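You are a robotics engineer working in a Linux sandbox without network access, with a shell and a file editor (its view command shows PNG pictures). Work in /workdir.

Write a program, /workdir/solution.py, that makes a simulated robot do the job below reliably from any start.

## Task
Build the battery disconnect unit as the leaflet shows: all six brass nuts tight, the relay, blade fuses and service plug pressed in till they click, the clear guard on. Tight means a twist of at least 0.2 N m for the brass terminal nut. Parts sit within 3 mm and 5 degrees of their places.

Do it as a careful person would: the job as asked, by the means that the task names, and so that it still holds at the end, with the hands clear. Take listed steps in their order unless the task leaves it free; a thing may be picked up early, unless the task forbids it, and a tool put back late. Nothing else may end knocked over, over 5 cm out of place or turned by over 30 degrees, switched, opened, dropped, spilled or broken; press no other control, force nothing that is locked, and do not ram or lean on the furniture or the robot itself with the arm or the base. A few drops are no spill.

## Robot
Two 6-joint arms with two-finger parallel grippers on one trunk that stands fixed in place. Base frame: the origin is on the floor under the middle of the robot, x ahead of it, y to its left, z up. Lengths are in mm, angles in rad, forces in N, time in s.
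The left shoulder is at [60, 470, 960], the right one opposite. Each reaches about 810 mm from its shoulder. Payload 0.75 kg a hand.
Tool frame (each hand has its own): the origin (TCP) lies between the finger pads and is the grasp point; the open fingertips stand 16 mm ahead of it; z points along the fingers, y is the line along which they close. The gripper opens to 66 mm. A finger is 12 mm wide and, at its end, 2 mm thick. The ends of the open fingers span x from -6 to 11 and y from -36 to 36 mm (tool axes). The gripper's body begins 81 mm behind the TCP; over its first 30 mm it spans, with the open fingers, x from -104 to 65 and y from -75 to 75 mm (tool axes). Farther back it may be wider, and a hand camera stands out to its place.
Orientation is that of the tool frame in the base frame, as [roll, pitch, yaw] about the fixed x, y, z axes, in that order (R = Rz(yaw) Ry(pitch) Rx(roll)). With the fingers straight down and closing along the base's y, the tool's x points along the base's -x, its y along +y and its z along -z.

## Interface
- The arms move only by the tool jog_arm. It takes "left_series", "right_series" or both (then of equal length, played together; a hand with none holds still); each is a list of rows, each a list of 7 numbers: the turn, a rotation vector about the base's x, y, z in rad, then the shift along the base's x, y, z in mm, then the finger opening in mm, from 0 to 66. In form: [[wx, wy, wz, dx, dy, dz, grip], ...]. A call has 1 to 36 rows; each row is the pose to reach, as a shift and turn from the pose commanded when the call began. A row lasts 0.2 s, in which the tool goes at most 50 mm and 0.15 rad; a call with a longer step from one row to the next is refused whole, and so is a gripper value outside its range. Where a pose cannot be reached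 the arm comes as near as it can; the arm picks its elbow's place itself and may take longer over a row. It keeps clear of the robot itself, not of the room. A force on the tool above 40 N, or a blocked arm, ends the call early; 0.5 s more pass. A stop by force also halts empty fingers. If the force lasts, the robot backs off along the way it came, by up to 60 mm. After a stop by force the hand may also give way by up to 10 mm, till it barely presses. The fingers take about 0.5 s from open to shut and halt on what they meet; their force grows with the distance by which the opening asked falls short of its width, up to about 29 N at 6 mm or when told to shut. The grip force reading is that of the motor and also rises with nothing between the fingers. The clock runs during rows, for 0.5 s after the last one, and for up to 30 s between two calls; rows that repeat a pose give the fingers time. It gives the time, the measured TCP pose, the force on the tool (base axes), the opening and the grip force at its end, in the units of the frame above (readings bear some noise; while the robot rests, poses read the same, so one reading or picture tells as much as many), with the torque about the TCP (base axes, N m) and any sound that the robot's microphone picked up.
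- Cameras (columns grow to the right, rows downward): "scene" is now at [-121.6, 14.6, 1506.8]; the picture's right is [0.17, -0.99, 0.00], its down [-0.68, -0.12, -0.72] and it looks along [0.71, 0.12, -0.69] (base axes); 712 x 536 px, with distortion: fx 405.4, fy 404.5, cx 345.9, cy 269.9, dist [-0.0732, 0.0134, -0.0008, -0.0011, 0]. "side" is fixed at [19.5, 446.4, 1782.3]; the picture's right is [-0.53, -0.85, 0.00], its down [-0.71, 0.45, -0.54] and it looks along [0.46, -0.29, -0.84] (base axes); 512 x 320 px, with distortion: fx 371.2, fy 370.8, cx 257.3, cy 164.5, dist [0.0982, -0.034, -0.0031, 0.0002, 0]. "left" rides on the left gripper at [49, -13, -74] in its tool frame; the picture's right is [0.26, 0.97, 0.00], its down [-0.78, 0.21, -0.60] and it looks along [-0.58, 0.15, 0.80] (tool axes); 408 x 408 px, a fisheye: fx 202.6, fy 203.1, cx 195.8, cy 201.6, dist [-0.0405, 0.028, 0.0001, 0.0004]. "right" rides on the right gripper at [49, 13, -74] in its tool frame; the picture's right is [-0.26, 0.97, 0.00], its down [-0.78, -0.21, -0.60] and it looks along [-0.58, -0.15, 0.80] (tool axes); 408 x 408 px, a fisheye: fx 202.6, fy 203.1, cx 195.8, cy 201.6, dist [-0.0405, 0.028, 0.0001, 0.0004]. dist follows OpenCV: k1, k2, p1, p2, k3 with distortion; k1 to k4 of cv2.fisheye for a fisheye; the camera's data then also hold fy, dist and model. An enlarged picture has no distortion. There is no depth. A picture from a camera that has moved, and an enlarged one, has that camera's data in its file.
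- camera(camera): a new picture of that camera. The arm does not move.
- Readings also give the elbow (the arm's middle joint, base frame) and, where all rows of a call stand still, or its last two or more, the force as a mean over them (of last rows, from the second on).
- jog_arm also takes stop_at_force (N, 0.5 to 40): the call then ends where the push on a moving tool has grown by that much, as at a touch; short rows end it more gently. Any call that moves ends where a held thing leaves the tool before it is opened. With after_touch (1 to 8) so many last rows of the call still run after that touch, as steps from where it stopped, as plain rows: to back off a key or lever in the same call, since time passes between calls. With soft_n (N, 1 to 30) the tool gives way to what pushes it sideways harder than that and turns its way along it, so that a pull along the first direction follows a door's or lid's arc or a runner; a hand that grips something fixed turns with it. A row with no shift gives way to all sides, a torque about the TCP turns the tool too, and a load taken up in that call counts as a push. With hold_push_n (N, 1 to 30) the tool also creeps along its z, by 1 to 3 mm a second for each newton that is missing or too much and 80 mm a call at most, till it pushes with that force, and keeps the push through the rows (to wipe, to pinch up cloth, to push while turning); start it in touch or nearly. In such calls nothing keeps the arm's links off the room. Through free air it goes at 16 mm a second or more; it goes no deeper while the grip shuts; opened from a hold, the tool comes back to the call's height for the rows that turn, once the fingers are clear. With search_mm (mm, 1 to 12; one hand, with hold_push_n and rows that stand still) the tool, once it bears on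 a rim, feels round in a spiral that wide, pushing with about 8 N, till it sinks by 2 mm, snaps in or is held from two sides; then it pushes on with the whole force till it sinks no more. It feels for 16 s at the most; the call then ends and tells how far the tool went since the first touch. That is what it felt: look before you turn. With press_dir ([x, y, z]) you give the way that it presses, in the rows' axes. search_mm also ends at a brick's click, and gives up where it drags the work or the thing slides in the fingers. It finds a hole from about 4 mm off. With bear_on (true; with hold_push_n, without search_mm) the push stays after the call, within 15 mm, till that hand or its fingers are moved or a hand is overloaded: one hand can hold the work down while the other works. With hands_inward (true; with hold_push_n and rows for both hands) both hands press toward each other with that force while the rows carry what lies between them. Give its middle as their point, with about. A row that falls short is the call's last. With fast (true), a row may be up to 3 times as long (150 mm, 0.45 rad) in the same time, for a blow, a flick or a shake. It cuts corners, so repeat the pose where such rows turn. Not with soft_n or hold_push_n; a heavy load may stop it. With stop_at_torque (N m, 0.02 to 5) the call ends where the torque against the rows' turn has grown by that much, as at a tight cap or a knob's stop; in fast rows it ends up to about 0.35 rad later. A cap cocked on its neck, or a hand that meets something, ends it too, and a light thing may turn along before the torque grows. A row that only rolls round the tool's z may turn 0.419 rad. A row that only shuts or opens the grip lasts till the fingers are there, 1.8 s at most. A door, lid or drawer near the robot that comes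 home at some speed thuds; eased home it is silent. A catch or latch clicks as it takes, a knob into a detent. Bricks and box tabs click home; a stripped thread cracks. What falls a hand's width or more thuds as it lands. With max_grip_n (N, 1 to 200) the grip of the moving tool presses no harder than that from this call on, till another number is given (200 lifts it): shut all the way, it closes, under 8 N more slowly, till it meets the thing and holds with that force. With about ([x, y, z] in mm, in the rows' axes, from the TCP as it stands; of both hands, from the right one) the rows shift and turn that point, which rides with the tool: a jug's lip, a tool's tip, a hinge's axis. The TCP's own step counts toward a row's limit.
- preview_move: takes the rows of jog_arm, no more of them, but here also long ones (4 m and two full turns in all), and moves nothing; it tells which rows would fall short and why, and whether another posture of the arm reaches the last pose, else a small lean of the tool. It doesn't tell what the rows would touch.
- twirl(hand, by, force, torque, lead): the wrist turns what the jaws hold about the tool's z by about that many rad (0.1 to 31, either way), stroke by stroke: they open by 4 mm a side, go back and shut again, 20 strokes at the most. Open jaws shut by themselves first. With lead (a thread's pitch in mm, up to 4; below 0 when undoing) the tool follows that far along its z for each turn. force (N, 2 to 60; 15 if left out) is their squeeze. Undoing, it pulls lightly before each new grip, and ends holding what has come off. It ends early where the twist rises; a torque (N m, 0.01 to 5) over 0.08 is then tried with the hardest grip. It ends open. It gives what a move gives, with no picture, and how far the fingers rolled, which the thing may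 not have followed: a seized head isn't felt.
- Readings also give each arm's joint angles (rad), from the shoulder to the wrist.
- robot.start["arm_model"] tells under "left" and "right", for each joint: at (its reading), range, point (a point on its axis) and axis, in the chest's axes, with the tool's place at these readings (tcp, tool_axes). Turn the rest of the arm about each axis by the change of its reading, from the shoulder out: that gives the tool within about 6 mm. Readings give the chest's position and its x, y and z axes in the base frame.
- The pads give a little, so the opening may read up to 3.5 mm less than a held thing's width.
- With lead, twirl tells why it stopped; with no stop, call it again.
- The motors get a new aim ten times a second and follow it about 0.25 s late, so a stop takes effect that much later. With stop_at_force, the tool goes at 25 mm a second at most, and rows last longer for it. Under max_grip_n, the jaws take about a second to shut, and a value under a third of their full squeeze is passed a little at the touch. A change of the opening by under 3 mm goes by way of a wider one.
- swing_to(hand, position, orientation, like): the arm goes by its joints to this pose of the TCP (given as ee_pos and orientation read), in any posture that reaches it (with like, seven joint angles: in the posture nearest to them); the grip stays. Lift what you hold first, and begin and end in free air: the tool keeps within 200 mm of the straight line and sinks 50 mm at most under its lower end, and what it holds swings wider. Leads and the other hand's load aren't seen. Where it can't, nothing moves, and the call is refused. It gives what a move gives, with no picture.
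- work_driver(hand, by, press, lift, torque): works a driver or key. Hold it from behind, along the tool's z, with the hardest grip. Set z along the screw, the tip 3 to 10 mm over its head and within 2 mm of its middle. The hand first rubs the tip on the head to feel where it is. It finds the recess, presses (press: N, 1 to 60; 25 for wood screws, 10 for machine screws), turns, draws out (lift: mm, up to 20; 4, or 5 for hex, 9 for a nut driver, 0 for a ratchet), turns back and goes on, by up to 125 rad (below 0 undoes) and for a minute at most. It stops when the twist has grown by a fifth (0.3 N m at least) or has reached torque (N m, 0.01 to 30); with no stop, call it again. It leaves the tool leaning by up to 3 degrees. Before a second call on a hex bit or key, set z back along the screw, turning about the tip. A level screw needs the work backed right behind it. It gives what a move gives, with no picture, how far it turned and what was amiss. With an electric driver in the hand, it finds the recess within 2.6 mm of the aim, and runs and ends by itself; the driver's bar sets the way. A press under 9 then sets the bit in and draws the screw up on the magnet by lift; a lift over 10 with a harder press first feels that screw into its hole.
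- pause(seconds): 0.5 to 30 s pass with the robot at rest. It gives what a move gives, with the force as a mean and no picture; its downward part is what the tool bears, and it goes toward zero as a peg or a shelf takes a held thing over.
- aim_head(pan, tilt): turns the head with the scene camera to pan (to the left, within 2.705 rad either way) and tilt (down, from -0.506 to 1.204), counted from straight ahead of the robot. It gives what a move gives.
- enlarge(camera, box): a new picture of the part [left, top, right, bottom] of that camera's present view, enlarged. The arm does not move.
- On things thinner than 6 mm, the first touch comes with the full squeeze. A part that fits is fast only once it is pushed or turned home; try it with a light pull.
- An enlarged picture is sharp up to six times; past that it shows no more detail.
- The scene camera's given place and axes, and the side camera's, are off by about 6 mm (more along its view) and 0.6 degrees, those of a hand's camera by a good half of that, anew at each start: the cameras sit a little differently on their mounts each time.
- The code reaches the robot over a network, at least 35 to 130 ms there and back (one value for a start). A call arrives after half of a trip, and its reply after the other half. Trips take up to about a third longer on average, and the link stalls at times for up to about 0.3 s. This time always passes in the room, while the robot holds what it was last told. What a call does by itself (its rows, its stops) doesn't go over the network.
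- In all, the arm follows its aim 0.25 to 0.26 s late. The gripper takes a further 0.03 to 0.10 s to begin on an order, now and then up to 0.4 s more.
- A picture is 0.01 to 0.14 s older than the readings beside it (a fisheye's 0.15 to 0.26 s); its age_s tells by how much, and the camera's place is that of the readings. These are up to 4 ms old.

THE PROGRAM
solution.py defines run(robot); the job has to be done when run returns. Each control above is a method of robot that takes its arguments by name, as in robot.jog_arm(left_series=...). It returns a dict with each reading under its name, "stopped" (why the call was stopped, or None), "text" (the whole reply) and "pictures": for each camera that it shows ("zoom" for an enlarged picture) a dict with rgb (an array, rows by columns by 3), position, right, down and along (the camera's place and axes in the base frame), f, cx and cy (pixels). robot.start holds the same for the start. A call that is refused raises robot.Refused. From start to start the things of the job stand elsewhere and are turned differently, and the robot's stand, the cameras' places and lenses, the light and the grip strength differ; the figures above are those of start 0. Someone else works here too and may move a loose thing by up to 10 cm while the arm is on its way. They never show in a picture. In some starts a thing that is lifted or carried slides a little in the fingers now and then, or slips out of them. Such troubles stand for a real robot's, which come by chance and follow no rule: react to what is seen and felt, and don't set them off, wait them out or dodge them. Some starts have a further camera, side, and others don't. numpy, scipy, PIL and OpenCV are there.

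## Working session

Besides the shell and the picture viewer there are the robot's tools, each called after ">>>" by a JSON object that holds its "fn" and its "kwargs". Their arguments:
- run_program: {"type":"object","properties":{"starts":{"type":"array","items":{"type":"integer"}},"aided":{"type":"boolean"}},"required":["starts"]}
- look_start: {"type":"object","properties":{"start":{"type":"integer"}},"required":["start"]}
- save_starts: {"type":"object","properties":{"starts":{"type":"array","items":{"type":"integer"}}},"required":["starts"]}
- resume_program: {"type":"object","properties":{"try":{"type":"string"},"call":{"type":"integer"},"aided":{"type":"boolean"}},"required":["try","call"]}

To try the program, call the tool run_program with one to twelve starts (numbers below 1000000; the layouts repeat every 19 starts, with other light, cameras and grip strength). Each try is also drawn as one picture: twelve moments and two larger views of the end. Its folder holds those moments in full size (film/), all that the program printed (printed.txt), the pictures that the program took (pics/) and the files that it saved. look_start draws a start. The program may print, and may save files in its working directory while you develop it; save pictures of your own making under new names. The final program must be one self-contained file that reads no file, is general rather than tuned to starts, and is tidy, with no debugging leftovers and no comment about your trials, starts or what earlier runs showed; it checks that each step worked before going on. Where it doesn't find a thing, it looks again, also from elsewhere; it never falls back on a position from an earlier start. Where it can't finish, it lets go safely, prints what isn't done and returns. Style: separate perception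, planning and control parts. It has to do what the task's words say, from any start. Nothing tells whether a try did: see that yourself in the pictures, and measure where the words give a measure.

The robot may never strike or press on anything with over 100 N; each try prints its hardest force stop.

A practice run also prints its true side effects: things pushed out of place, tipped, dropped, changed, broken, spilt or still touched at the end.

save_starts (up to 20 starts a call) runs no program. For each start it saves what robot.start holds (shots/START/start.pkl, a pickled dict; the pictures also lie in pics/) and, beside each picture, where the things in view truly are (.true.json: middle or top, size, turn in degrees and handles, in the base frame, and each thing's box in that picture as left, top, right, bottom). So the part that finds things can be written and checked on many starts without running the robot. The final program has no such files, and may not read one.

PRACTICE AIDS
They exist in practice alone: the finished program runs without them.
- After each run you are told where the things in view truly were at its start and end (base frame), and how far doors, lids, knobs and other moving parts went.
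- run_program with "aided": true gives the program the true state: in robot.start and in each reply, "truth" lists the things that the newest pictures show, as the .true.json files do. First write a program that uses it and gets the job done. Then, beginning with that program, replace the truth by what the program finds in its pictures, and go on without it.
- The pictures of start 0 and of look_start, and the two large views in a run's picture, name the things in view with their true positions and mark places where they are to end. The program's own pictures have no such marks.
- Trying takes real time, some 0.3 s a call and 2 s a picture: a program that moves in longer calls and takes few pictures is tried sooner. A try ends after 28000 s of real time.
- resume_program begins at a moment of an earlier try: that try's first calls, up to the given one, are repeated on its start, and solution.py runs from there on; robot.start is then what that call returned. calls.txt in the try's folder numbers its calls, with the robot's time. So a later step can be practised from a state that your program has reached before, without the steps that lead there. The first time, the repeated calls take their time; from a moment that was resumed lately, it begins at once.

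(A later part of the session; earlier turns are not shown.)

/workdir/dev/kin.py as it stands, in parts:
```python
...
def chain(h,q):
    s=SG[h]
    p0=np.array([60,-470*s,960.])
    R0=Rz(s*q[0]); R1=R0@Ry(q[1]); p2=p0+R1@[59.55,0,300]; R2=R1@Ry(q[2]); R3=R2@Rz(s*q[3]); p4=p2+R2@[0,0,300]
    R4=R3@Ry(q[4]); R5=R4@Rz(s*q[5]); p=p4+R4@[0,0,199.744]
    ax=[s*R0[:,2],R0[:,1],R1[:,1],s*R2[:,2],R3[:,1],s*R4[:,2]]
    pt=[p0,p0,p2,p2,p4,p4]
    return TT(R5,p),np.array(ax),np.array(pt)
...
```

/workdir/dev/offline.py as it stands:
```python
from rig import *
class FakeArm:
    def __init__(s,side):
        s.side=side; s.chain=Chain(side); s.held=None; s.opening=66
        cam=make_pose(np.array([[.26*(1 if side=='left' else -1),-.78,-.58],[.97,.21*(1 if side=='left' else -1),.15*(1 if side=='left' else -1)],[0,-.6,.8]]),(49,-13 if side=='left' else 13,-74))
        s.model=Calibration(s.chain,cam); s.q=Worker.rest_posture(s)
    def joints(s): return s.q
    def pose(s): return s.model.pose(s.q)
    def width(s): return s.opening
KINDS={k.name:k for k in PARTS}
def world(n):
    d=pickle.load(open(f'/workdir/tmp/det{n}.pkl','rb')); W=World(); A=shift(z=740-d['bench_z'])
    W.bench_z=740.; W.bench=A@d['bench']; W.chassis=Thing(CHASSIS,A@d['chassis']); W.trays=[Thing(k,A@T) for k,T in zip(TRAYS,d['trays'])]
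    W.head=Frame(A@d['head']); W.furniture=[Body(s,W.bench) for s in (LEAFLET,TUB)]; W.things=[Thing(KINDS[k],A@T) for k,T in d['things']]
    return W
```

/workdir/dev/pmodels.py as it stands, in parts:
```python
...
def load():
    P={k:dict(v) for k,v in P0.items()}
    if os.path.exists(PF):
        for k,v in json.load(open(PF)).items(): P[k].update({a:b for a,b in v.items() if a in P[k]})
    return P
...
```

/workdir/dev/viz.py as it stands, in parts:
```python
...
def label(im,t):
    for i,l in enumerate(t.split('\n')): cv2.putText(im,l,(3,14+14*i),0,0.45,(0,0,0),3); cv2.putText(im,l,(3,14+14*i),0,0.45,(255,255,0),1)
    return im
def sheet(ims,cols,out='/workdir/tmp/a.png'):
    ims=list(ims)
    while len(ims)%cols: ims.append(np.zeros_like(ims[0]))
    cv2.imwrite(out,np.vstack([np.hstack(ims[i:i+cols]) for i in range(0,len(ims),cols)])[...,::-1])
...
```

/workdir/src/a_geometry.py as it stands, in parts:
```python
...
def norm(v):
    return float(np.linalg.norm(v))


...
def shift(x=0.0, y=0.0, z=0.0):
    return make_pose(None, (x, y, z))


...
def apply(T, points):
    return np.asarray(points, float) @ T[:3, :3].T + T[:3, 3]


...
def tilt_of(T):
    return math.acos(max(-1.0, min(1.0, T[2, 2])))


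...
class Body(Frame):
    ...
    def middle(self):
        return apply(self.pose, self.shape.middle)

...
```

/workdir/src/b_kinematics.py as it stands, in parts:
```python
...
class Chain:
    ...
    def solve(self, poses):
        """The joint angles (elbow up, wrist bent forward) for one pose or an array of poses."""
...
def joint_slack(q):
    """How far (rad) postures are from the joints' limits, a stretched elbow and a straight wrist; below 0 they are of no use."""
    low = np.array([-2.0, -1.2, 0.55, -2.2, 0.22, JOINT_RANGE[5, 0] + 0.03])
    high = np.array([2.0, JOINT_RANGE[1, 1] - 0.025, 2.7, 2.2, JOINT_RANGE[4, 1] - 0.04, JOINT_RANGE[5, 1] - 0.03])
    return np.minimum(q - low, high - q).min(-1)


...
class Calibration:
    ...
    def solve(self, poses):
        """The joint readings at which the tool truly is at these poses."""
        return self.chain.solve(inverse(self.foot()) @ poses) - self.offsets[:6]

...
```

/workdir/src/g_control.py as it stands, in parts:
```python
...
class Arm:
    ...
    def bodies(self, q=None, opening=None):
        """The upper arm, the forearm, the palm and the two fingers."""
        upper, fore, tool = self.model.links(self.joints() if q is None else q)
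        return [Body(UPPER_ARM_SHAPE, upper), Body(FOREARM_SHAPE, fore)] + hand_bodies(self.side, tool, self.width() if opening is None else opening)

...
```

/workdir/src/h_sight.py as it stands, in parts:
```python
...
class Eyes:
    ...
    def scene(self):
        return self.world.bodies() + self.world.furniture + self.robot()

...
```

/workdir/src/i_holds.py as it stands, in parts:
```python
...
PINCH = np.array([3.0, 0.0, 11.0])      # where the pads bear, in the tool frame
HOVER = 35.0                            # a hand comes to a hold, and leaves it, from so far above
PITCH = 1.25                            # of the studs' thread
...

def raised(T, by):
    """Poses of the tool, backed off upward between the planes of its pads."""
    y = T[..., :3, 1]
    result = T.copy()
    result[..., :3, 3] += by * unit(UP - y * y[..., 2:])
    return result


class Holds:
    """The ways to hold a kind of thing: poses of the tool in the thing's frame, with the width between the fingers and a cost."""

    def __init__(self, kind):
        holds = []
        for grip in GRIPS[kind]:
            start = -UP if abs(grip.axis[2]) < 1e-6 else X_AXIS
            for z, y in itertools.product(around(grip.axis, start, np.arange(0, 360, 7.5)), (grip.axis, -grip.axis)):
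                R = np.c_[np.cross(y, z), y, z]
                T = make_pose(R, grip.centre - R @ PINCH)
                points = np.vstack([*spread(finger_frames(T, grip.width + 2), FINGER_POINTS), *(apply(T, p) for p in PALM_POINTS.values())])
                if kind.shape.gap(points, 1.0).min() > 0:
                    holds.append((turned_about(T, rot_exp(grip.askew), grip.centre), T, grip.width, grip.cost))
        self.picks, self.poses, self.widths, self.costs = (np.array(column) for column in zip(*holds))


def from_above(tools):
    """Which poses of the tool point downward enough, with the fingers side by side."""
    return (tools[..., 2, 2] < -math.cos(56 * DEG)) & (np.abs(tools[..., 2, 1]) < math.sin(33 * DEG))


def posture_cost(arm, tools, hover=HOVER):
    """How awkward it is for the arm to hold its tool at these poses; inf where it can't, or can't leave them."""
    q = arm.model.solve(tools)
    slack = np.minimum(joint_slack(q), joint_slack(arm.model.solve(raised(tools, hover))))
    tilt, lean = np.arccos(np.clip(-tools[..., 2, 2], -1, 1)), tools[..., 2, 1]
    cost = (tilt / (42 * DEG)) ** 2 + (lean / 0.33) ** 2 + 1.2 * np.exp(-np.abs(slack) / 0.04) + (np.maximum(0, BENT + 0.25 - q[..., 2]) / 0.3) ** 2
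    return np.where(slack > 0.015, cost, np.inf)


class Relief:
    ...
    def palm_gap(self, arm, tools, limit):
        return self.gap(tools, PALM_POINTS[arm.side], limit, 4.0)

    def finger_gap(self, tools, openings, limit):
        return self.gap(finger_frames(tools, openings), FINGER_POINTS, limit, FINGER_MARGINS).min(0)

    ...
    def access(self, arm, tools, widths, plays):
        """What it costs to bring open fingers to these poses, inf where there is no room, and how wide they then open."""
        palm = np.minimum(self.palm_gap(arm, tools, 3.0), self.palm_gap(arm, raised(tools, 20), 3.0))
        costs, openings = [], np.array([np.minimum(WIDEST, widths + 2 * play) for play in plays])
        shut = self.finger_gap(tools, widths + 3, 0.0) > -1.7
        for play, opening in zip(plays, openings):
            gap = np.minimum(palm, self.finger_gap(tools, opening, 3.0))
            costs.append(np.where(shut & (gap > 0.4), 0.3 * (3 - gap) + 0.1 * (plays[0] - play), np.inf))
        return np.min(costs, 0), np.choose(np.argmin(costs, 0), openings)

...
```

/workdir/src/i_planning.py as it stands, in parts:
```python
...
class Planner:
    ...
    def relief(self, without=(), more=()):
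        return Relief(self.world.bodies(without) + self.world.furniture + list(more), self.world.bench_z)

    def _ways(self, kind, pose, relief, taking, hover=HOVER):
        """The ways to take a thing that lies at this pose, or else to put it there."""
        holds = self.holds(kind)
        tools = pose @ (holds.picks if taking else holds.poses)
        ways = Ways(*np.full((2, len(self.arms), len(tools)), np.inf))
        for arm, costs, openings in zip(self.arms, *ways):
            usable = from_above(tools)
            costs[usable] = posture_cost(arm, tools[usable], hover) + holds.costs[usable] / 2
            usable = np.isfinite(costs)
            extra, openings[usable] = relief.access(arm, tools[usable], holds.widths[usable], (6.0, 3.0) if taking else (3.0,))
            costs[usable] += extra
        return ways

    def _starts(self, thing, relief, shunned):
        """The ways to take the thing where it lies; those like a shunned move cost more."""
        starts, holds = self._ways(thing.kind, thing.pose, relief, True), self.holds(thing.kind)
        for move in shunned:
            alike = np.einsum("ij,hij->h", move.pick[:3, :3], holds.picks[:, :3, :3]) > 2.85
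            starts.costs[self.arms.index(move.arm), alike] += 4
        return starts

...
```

```bash
cd /workdir; (./py tmp/p1.py 0 1 2 3 5 6 7 8 9 > tmp/o1.txt 2>&1 &  ./py tmp/p1.py 10 11 12 13 14 15 16 17 18 > tmp/o2.txt 2>&1; wait); cat tmp/o1.txt tmp/o2.txt | sed 's/aside /A/g; s/ | /|/g; s/ r46@0//g; s/ l4[56]@0//g; s/ r45@0//g'
```

```text
0 8s Anut 0.3 L1>0|Ablue b inf FAIL|Aservic 0.6 R0>0|tow 102 35/1.43 45/1.08|baco FAIL|frco 9:R30>30(q0.69)|mafu FAIL|cuse FAIL|balenu 1:L22>23 l14@10|baminu 3:L30>30 l6@31|barinu 4:L44>45 r10@38|frlenu 0:L1>8|frminu 0:L10>22 l18@10|frrinu 2:L37>38 r15@24|bapl 2:L22>22|re missing|re FAIL|yeblfu 8:R3>0 4:R45>45|grblfu FAIL|blblfu 12:R17>30(q0.91) 4:R52>38|gu 9:L36>30*|sepl 0:R15>15
1 5s Anut 0.5 L8>8|Anut 0.4 L1>0|Anut 0.5 L1>0|Aresist inf FAIL|tow 120 30/1.40 40/1.38|baco 3:R38>38|frco FAIL|mafu 8:R40>39(q0.78)|cuse 7:R15>0 3:R45>45|balenu 0:L16>15|baminu 2:L30>30 r11@38|barinu 4:L45>45 r18@17|frlenu 0:L1>0|frminu 1:L15>15 l20@10|frrinu 2:L36>37|bapl 1:L30>30|re 1:R23>23|re FAIL|yeblfu 8:R10>8 4:R45>45|grblfu FAIL|blblfu 4:R33>45|gu 4:L30>30(q0.92)|sepl 0:R0>0
2 8s Anut 0.3 L1>0|Anut 0.3 L1>0|Ablue b 1.6 R2>0|Aservic 0.6 R0>0|tow 123 25/1.47 30/1.45|baco 2:R30>30|frco 1:R15>15|mafu 15:R26>32(q0.81) 4:R39>39|cuse 2:R30>30|balenu 0:L8>8|baminu 1:L22>23 r12@24|barinu 3:L45>45|frlenu 0:L0>0|frminu 0:L14>15|frrinu 4:L54>38|bapl 1:L22>23|re 0:R15>15|re 2:R30>30|yeblfu 8:R2>0 4:R52>37|grblfu 1:R11>0|blblfu 7:R0>0 4:R45>45|gu 1:L22>23|sepl 0:R0>0
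3 6s Anut 0.2 L1>0|Arelay 0.4 R7>7|Aresist 0.6 R1>0|Ablue b inf FAIL|tow 121 30/1.46 25/1.47|baco 2:R30>30|frco 0:R8>8|mafu 7:R15>15 3:R32>32|cuse 4:R23>23(q0.99)|balenu 0:L15>15|baminu 3:L39>37 r12@17|barinu 5:L45>52|frlenu 0:L0>0|frminu 1:L22>22|frrinu 3:L37>37|bapl 1:L30>30|re 0:R7>8|re 1:R22>23|yeblfu 3:R37>38|grblfu 2:R26>30|blblfu FAIL|gu 2:L32>30|sepl 2:R37>38
5 6s Anut 0.3 L1>0|Aresist 0.7 L14>15|Agreen  inf FAIL|Ablue b 1.9 R27>8|tow 120 45/1.39 35/1.44|baco 3:R30>30|frco 0:R9>7|mafu FAIL|cuse 2:R30>30|balenu 1:L23>23 l12@17|baminu 4:L45>45 r11@24|barinu 3:R38>37|frlenu 0:L7>15|frminu 4:L24>23 r18@10|frrinu 5:L40>53|bapl 3:L30>30|re 1:R30>30|re 0:L0>0|yeblfu 8:R9>8 4:R45>45|grblfu FAIL|blblfu 7:R0>0 4:R52>37|gu 4:L38>38|sepl 0:R3>0
6 6s Anut 0.9 L8>8|tow 107 25/1.53 30/1.51|baco 1:R23>22|frco 2:R23>23|mafu 4:R40>39|cuse 2:R30>30|balenu 0:L7>8|baminu 1:L23>23 r12@24|barinu 4:L44>37|frlenu 0:L1>0|frminu 0:L14>15|frrinu 1:L30>30|bapl 1:L23>23|re 1:R15>15|re 6:R3>0 2:R30>30|yeblfu 5:R43>45(q0.99)|grblfu 9:R18>0 4:R45>45|blblfu 8:R2>0 4:R45>45|gu 3:L22>23*|sepl 0:R0>0
7 7s Anut 0.3 L1>0|Arelay 0.3 R7>8|Aresist 0.5 L1>0|tow 115 15/1.49 35/1.37|baco 2:R30>30|frco 1:R22>22|mafu 11:R15>15 8:R46>46(q0.89)|cuse 12:R33>52 4:R45>45|balenu 0:L0>0|baminu 0:L14>15|barinu 2:L30>30 r18@17|frlenu 0:L1>0|frminu 0:L7>8|frrinu 4:L40>52|bapl 0:L7>8|re 1:R30>30|re 0:L0>0|yeblfu 9:R6>7 5:R52>37|grblfu 11:R29>0 4:R52>37|blblfu FAIL|gu 1:L15>15|sepl 0:R0>0
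8 6s Anut 0.4 L1>0|Anut 0.8 L8>8|Aservic 0.6 R0>0|tow 94 35/1.35 45/1.33|baco FAIL|frco FAIL|mafu FAIL|cuse 11:R45>45(q0.79)|balenu 1:L22>22 l13@24|baminu 5:L38>37(q0.95) r9@45|barinu 8:L53>52(q0.88) r14@31|frlenu 0:L16>15|frminu 1:L30>30 l15@24|frrinu 2:L9>45 r20@10|bapl 3:L30>30|re FAIL|re 14:R23>22 9:R30>30(q0.67)|yeblfu FAIL|grblfu 12:R39>15 4:R52>38|blblfu FAIL|gu 4:L45>45|sepl 0:R0>0
9 7s Anut 1.7 L19>27|Anut 0.7 L1>0|Anut 0.9 L8>8|tow 124 30/1.43 40/1.35|baco 3:R37>37|frco FAIL|mafu 11:R2>0 8:R46>46(q0.87)|cuse 6:R30>30(q0.82)|balenu 0:L15>15|baminu 1:L30>30 l8@24|barinu 4:L45>45 r17@17|frlenu 4:L47>45|frminu 0:L15>15|frrinu 2:L38>38|bapl 1:L22>23|re missing|re FAIL|yeblfu 10:R25>22 4:R45>45|grblfu 8:R2>0 4:R52>37|blblfu 8:R2>0 4:R45>45|gu 2:L30>30|sepl 0:R0>0
10 9s Amain f 6.3 R40>39(q0.96)|Agreen  1.2 L2>0|tow 84 15/1.54 40/1.29|baco 7:R31>30(q0.71)|frco FAIL|mafu FAIL|cuse FAIL|balenu 4:L38>37 l7@45|baminu 1:L24>22 l16@17|barinu 0:L7>7|frlenu 1:L31>30 l14@24|frminu 0:L6>7|frrinu 0:L7>7|bapl 0:L15>15|re 10:R38>52 3:L52>38|re FAIL|yeblfu 4:L50>45|grblfu 7:L0>0 4:L52>38|blblfu FAIL|gu 3:L18>15*|sepl 6:R7>8 1:L15>15
11 7s Anut 0.4 L0>0|Anut 0.4 L1>0|Anut inf FAIL|Ablue b 4.6 L29>15|tow 121 10/1.55 40/1.25|baco 3:R45>45|frco 2:R30>45|mafu 2:L30>30|cuse 11:R9>15 6:L45>45(q0.86)|balenu 8:L40>52(q0.80)|baminu 0:L8>7|barinu 1:L22>22 l18@17|frlenu 1:L19>30|frminu 0:L1>0|frrinu 0:L7>7|bapl 1:L8>7|re missing|re 3:L22>23(q0.91)|yeblfu 8:R45>45(q0.76)|grblfu 11:R39>38 4:R52>38|blblfu 4:L52>37|gu 0:L0>0|sepl 0:R7>8
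12 6s Anut 0.2 L1>0|Ablue b inf FAIL|tow 121 15/1.50 40/1.42|baco 2:R30>30|frco 1:R22>23|mafu 10:R46>46(q0.88)|cuse 7:L43>37(q0.87)|balenu 0:L0>0|baminu 0:L15>15|barinu 1:L29>30 r18@17|frlenu 0:L1>0|frminu 0:L1>0|frrinu 1:L30>22|bapl 0:L7>7|re 1:R30>30|re 7:R25>30(q0.77)|yeblfu FAIL|grblfu FAIL|blblfu FAIL|gu 1:L8>7|sepl 11:R30>30(q0.96) 3:R45>45
13 6s Anut 0.3 L1>0|Anut 0.8 L8>8|Ayellow 2.0 R10>8|tow 121 30/1.47 20/1.50|baco 1:R15>15|frco 0:R1>0|mafu FAIL|cuse 1:R23>22|balenu 0:L15>15|baminu 2:L30>30 r14@10|barinu 5:L44>45(q0.96)|frlenu 0:L0>0|frminu 1:L22>23|frrinu 3:L37>38|bapl 1:L30>30|re 0:R7>7|re 1:R22>22|yeblfu 7:R0>0 4:R52>37|grblfu 0:R2>0|blblfu 8:R8>22 4:R45>45|gu 1:L30>30|sepl 2:R30>30
14 6s Anut 0.3 L1>0|Ayellow inf FAIL|Agreen  inf FAIL|tow 119 20/1.54 40/1.32|baco 2:R37>38|frco 5:R45>45(q0.93)|mafu 10:R22>22 5:L38>37(q0.84)|cuse 4:R33>45|balenu 0:L0>0|baminu 4:L47>45|barinu 2:L22>30 r17@24|frlenu 0:L0>0|frminu 3:L54>38|frrinu 10:L14>15 4:L54>38|bapl 0:L7>7|re 2:R30>30|re 13:R30>30 8:R30>30(q0.71)|yeblfu FAIL|grblfu FAIL|blblfu 4:R43>38|gu 2:L17>15(q0.97)|sepl 0:R0>0
15 5s Anut 0.2 L1>0|Anut 0.4 L0>0|tow 121 25/1.52 35/1.44|baco 2:R30>30|frco 2:R23>22|mafu missing|cuse 3:R37>37|balenu 0:L7>8|baminu 1:L22>23 l18@17|barinu 3:L37>38 r22@10|frlenu 0:L0>0|frminu 1:L24>15|frrinu 1:L29>30|bapl 1:L15>15|re 1:R22>22|re FAIL|yeblfu 8:R2>0 4:R52>37|grblfu 8:R10>8 4:R45>45|blblfu 5:R6>52(q0.93)|gu missing|sepl 7:R29>30(q0.75)
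16 6s Anut 0.2 L1>0|Anut 0.4 L1>0|Ablue b 2.4 L4>8|tow 121 20/1.54 40/1.32|baco 11:R53>52(q0.82)|frco 1:R21>22|mafu 10:R15>15 5:L38>38(q0.89)|cuse 5:R45>45(q0.96)|balenu 0:L1>0|baminu 0:L15>15|barinu 2:L30>30 r16@24|frlenu 0:L0>0|frminu 0:L7>8|frrinu 1:L22>23|bapl 0:L7>8|re 2:R30>30|re FAIL|yeblfu FAIL|grblfu FAIL|blblfu 8:L0>0 4:L52>38|gu 1:L15>15|sepl 0:R0>0
17 6s Anut 0.6 L15>15|Aresist 1.4 R7>8|Agreen  inf FAIL|tow 120 45/1.29 40/1.32|baco 8:R30>30(q0.69)|frco FAIL|mafu 9:R44>44(q0.96)|cuse 5:R30>30(q0.87)|balenu 1:L30>30 l12@24|baminu 5:L45>45(q0.96) r10@38|barinu FAILr15@17|frlenu 0:L16>15|frminu 2:L30>30 r16@24|frrinu 5:L52>52|bapl 4:L30>30(q0.94)|re 1:R22>23|re 3:R30>30|yeblfu missing|grblfu FAIL|blblfu 9:R23>8 4:R52>38|gu 14:L42>37(q0.80)*|sepl 3:R53>38
18 6s Anut 0.7 L1>0|Arelay 1.3 L18>15|Agreen  inf FAIL|tow 121 15/1.49 40/1.35|baco 3:R38>38|frco 2:R30>23|mafu 10:R44>46(q0.74)|cuse 12:R22>22(q0.84) 4:R45>45|balenu 0:L1>0|baminu 0:L15>15|barinu 1:L30>30 r14@17|frlenu 0:L8>0|frminu 0:L0>0|frrinu 1:L22>22|bapl 0:L7>7|re 0:L0>0|re 12:R0>0 8:R30>30(q0.72)|yeblfu FAIL|grblfu FAIL|blblfu FAIL|gu 2:L16>15(q0.92)|sepl 0:R0>0
```

```bash
cd /workdir; cat >> dev/offline.py <<'E'
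def topview(W,scale=0.42,extra=(),title=''):
    im=np.full((int(760*scale),int(1400*scale),3),235,np.uint8)
    def px(p): p=np.asarray(p); return np.round(16*scale*np.stack([700-p[...,1],900-p[...,0]],-1)).astype(np.int32)
    cv2.polylines(im,[px(apply(W.bench,[(BENCH_X[0],BENCH_Y[0],0),(BENCH_X[1],BENCH_Y[0],0),(BENCH_X[1],BENCH_Y[1],0),(BENCH_X[0],BENCH_Y[1],0)]))],True,(0,0,0),1,cv2.LINE_AA,4)
    names=list(COLOURS); ps=[(apply(b.pose,p.points),COLOURS[names[p.material]] if names[p.material]!='mat' else (170,175,185)) for b in W.bodies()+W.furniture+list(extra) for p in b.shape.pieces]
    for P,c in sorted(ps,key=lambda t:t[0][:,2].max()): cv2.fillConvexPoly(im,cv2.convexHull(px(P)),c,cv2.LINE_AA,4)
    for y in (470,-470):
        for r in (575,700): cv2.circle(im,tuple(px((60,y,0))),int(16*scale*r),(255,0,255),1,cv2.LINE_AA,4)
    return label(im,title)
E
./py - <<'E'
from offline import *
sheet([topview(world(n),0.37,title=str(n)) for n in (0,1,5,8,9,10,11,12,13,14,17,18)],3)
E
```

```text
(no output)
```

View /workdir/tmp/a.png

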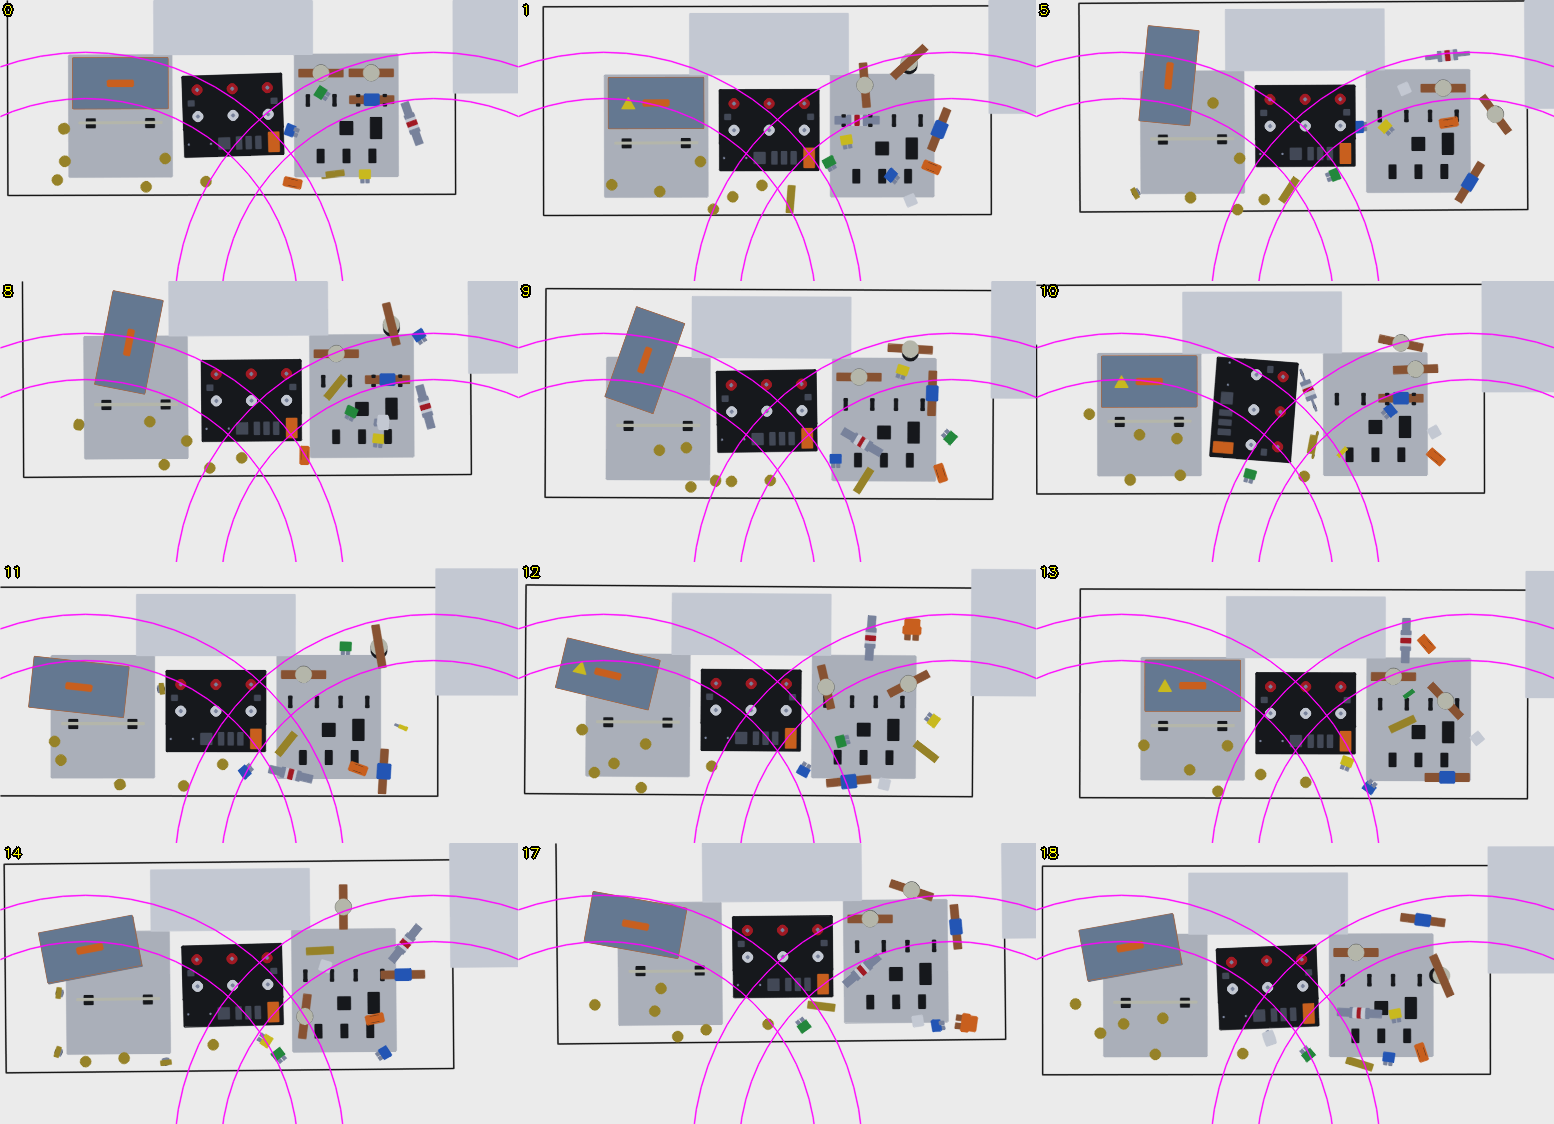

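```bash
cd /workdir; ./py - <<'E'
p='src/i_holds.py'; s=open(p).read()
a=s.index('def raised(T, by):'); b=s.index('class Holds:')
s=s[:a]+'''def backed(tools, by=HOVER):
    """Poses of the tool, drawn back along its fingers."""
    return tools @ shift(z=-by)


'''+s[b:]
s=s.replace('''HOVER = 35.0                            # a hand comes to a hold, and leaves it, from so far above''','''HOVER = 42.0                            # a hand comes to a hold, and leaves it, from so far back
LIFT = 30.0                             # a thing is lifted straight up by so much''')
s=s.replace('def posture_cost(arm, tools, hover=HOVER):','def posture_cost(arm, tools, lift=LIFT):').replace('joint_slack(arm.model.solve(raised(tools, hover))))','joint_slack(arm.model.solve(shift(z=lift) @ tools)))')
s=s.replace('palm = np.minimum(self.palm_gap(arm, tools, 3.0), self.palm_gap(arm, raised(tools, 20), 3.0))','palm = np.minimum(self.palm_gap(arm, tools, 3.0), self.palm_gap(arm, backed(tools), 3.0))')
open(p,'w').write(s)
p='src/i_planning.py'; s=open(p).read()
s=s.replace('hover=HOVER','lift=LIFT').replace('tools[usable], hover)','tools[usable], lift)')
open(p,'w').write(s)
E
cat > tmp/p2.py <<'E'
from offline import *
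H=functools.cache(Holds)
for n in range(19):
    W=world(n); arms=[FakeArm(s) for s in SIDES]; P=Planner(W,arms); P.holds=H; out=[]
    for t in W.things:
        rel=P.relief([t]); c=P._starts(t,rel,()).costs
        if c.min()>5:
            h=H(t.kind); T=t.pose@h.picks; u=from_above(T); best=None
            r=[norm((t.middle()-a.chain.shoulder)[:2]) for a in arms]; a=arms[int(np.argmin(r))]
            ok=u&np.isfinite(posture_cost(a,T)); s=f'{t.kind.name[:8]} c{c.min():.0f} r{min(r):.0f} t{tilt_of(t.pose)/DEG:.0f} n{u.sum()}/{ok.sum()}'
            if ok.any():
                pg=rel.palm_gap(a,T[ok],3.); fg=np.maximum(rel.finger_gap(T[ok],h.widths[ok]+6,3.),rel.finger_gap(T[ok],h.widths[ok]+12,3.)); sg=rel.finger_gap(T[ok],h.widths[ok]+3,0.)
                k=np.minimum(np.minimum(pg,fg),sg+2).argmax(); s+=' g%.1f,%.1f,%.1f'%(pg[k],fg[k],sg[k])
            out.append(s)
    print(n,' | '.join(out))
E
./py tmp/p2.py
```

```text
0 contacto c6 r666 t1 n236/2 g3.0,3.0,0.0 | contacto cinf r712 t1 n236/0 | green bl cinf r660 t89 n150/40 g3.0,0.0,0.0 | blue bla cinf r619 t104 n150/65 g3.0,-0.2,0.0
1 contacto c6 r679 t15 n235/7 g3.0,3.0,0.0 | resistor cinf r530 t179 n30/22 g3.0,0.3,0.0 | green bl cinf r516 t98 n140/90 g3.0,-1.2,-0.2
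2 
3 blue bla cinf r453 t73 n150/150 g-6.0,-5.1,-5.4
4 
5 main fus cinf r694 t74 n146/0 | green bl cinf r520 t88 n150/120 g3.0,-0.3,0.0
6 
7 blue bla cinf r497 t107 n150/120 g3.0,-0.2,0.0
8 contacto cinf r696 t1 n236/0 | relay cinf r480 t79 n0/0 | yellow b cinf r436 t87 n150/123 g3.0,-10.8,-10.7 | blue bla cinf r691 t74 n150/0
9 
10 contacto cinf r699 t2 n236/0 | blue bla cinf r534 t88 n150/129 g3.0,-2.9,-2.6
11 nut cinf r538 t90 n90/62 g1.0,-0.4,-0.4
12 yellow b cinf r419 t89 n150/150 g3.0,-0.2,-0.2 | green bl cinf r463 t88 n150/150 g3.0,-0.7,-0.7 | blue bla cinf r487 t87 n150/150 g3.0,0.3,0.0
13 main fus cinf r652 t180 n142/35 g-13.7,-26.0,-25.4
14 yellow b cinf r551 t88 n150/30 g3.0,-1.7,-1.7 | green bl cinf r495 t89 n150/90 g3.0,0.2,0.0
15 resistor cinf r457 t179 n30/28 g3.0,-4.7,-4.7
16 yellow b cinf r393 t88 n130/130 g3.0,-16.6,-15.7 | green bl cinf r721 t86 n140/0
17 contacto c6 r673 t1 n236/2 g3.0,3.0,0.0 | contacto cinf r722 t2 n236/0 | green bl cinf r533 t87 n150/68 g3.0,-1.1,-1.1
18 yellow b cinf r424 t88 n150/90 g3.0,-0.2,-0.2 | green bl cinf r516 t87 n150/90 g3.0,-1.3,-1.3 | blue bla cinf r338 t66 n150/145 g3.0,0.0,0.0
```

```bash
cd /workdir; ./py - <<'E'
from rig import *
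import collections
T=collections.defaultdict(list)
for s in range(19):
    z,th=pickle.load(open(sorted(glob.glob(f'runs/*_start{s}/scene.pkl'))[-1],'rb'))
    for x in th:
        if x.get('tilt',0)>6 or x['centre'][2]>775 and 'contactor' not in x['name'] and 'guard' not in x['name'] and 'barrier' not in x['name'] and 'chassis' not in x['name']: T[x['name']].append(f"{s}:{x['tilt']:.0f}/{x['centre'][2]:.0f}")
print(th[3])
for k,v in T.items(): print(k,' '.join(v))
for name in ('green blade fuse','blue blade fuse','service plug','relay'):
    print(name,' '.join(f"{n}:{tilt_of(T)/DEG:.0f}" for n in range(19) for k,T in pickle.load(open(f'tmp/det{n}.pkl','rb'))['things'] if k==name))
E
```

```text
{'name': 'main fuse', 'centre': [439.0, -171.0, 762.0], 'size': [119.0, 27.0, 26.0], 'yaw': 87.0, 'tilt': 2, 'foot_top_z': [747.0, 777.0]}
brass terminal nut 0:33/751 0:9/749 2:90/752 3:9/749 4:9/749 4:90/752 5:9/749 5:90/752 6:9/749 7:90/752 8:50/752 9:50/752 10:10/749 11:90/752 11:50/752 12:10/749 14:90/752 14:90/752 14:90/752 14:9/749 15:38/751 18:9/749
yellow blade fuse 0:86/752 1:88/752 2:88/752 3:74/747 4:88/744 5:88/752 6:88/752 7:88/752 8:88/752 9:88/752 11:90/755 12:88/744 13:88/744 14:88/744 15:88/744 16:88/759 17:17/764 18:88/752
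contactor 1:16/770 8:17/770 9:17/770 11:16/770 18:17/770
current sensor 1:14/756 7:18/755 11:23/756 12:22/756 14:12/757
precharge relay 4:43/763 8:32/766
main fuse 5:108/753 10:144/753
precharge resistor 10:94/749 12:7/753
green blade fuse 0:89 1:98 2:11 3:55 4:101 5:88 6:86 7:88 8:75 9:88 10:88 11:88 12:88 13:2 14:89 15:88 16:86 17:87 18:87
blue blade fuse 0:104 1:73 2:88 3:73 4:87 5:56 6:88 7:107 8:74 9:88 10:88 11:103 12:87 13:120 14:78 15:49 16:86 17:114 18:66
service plug 0:0 1:0 2:0 3:0 4:1 5:3 6:0 7:0 8:0 9:0 10:0 11:0 12:90 13:1 14:0 15:54 16:0 17:90 18:0
relay 1:0 2:0 3:0 4:43 5:0 6:0 7:0 8:79 10:0 12:0 13:1 14:2 15:0 16:0 17:0 18:33
```

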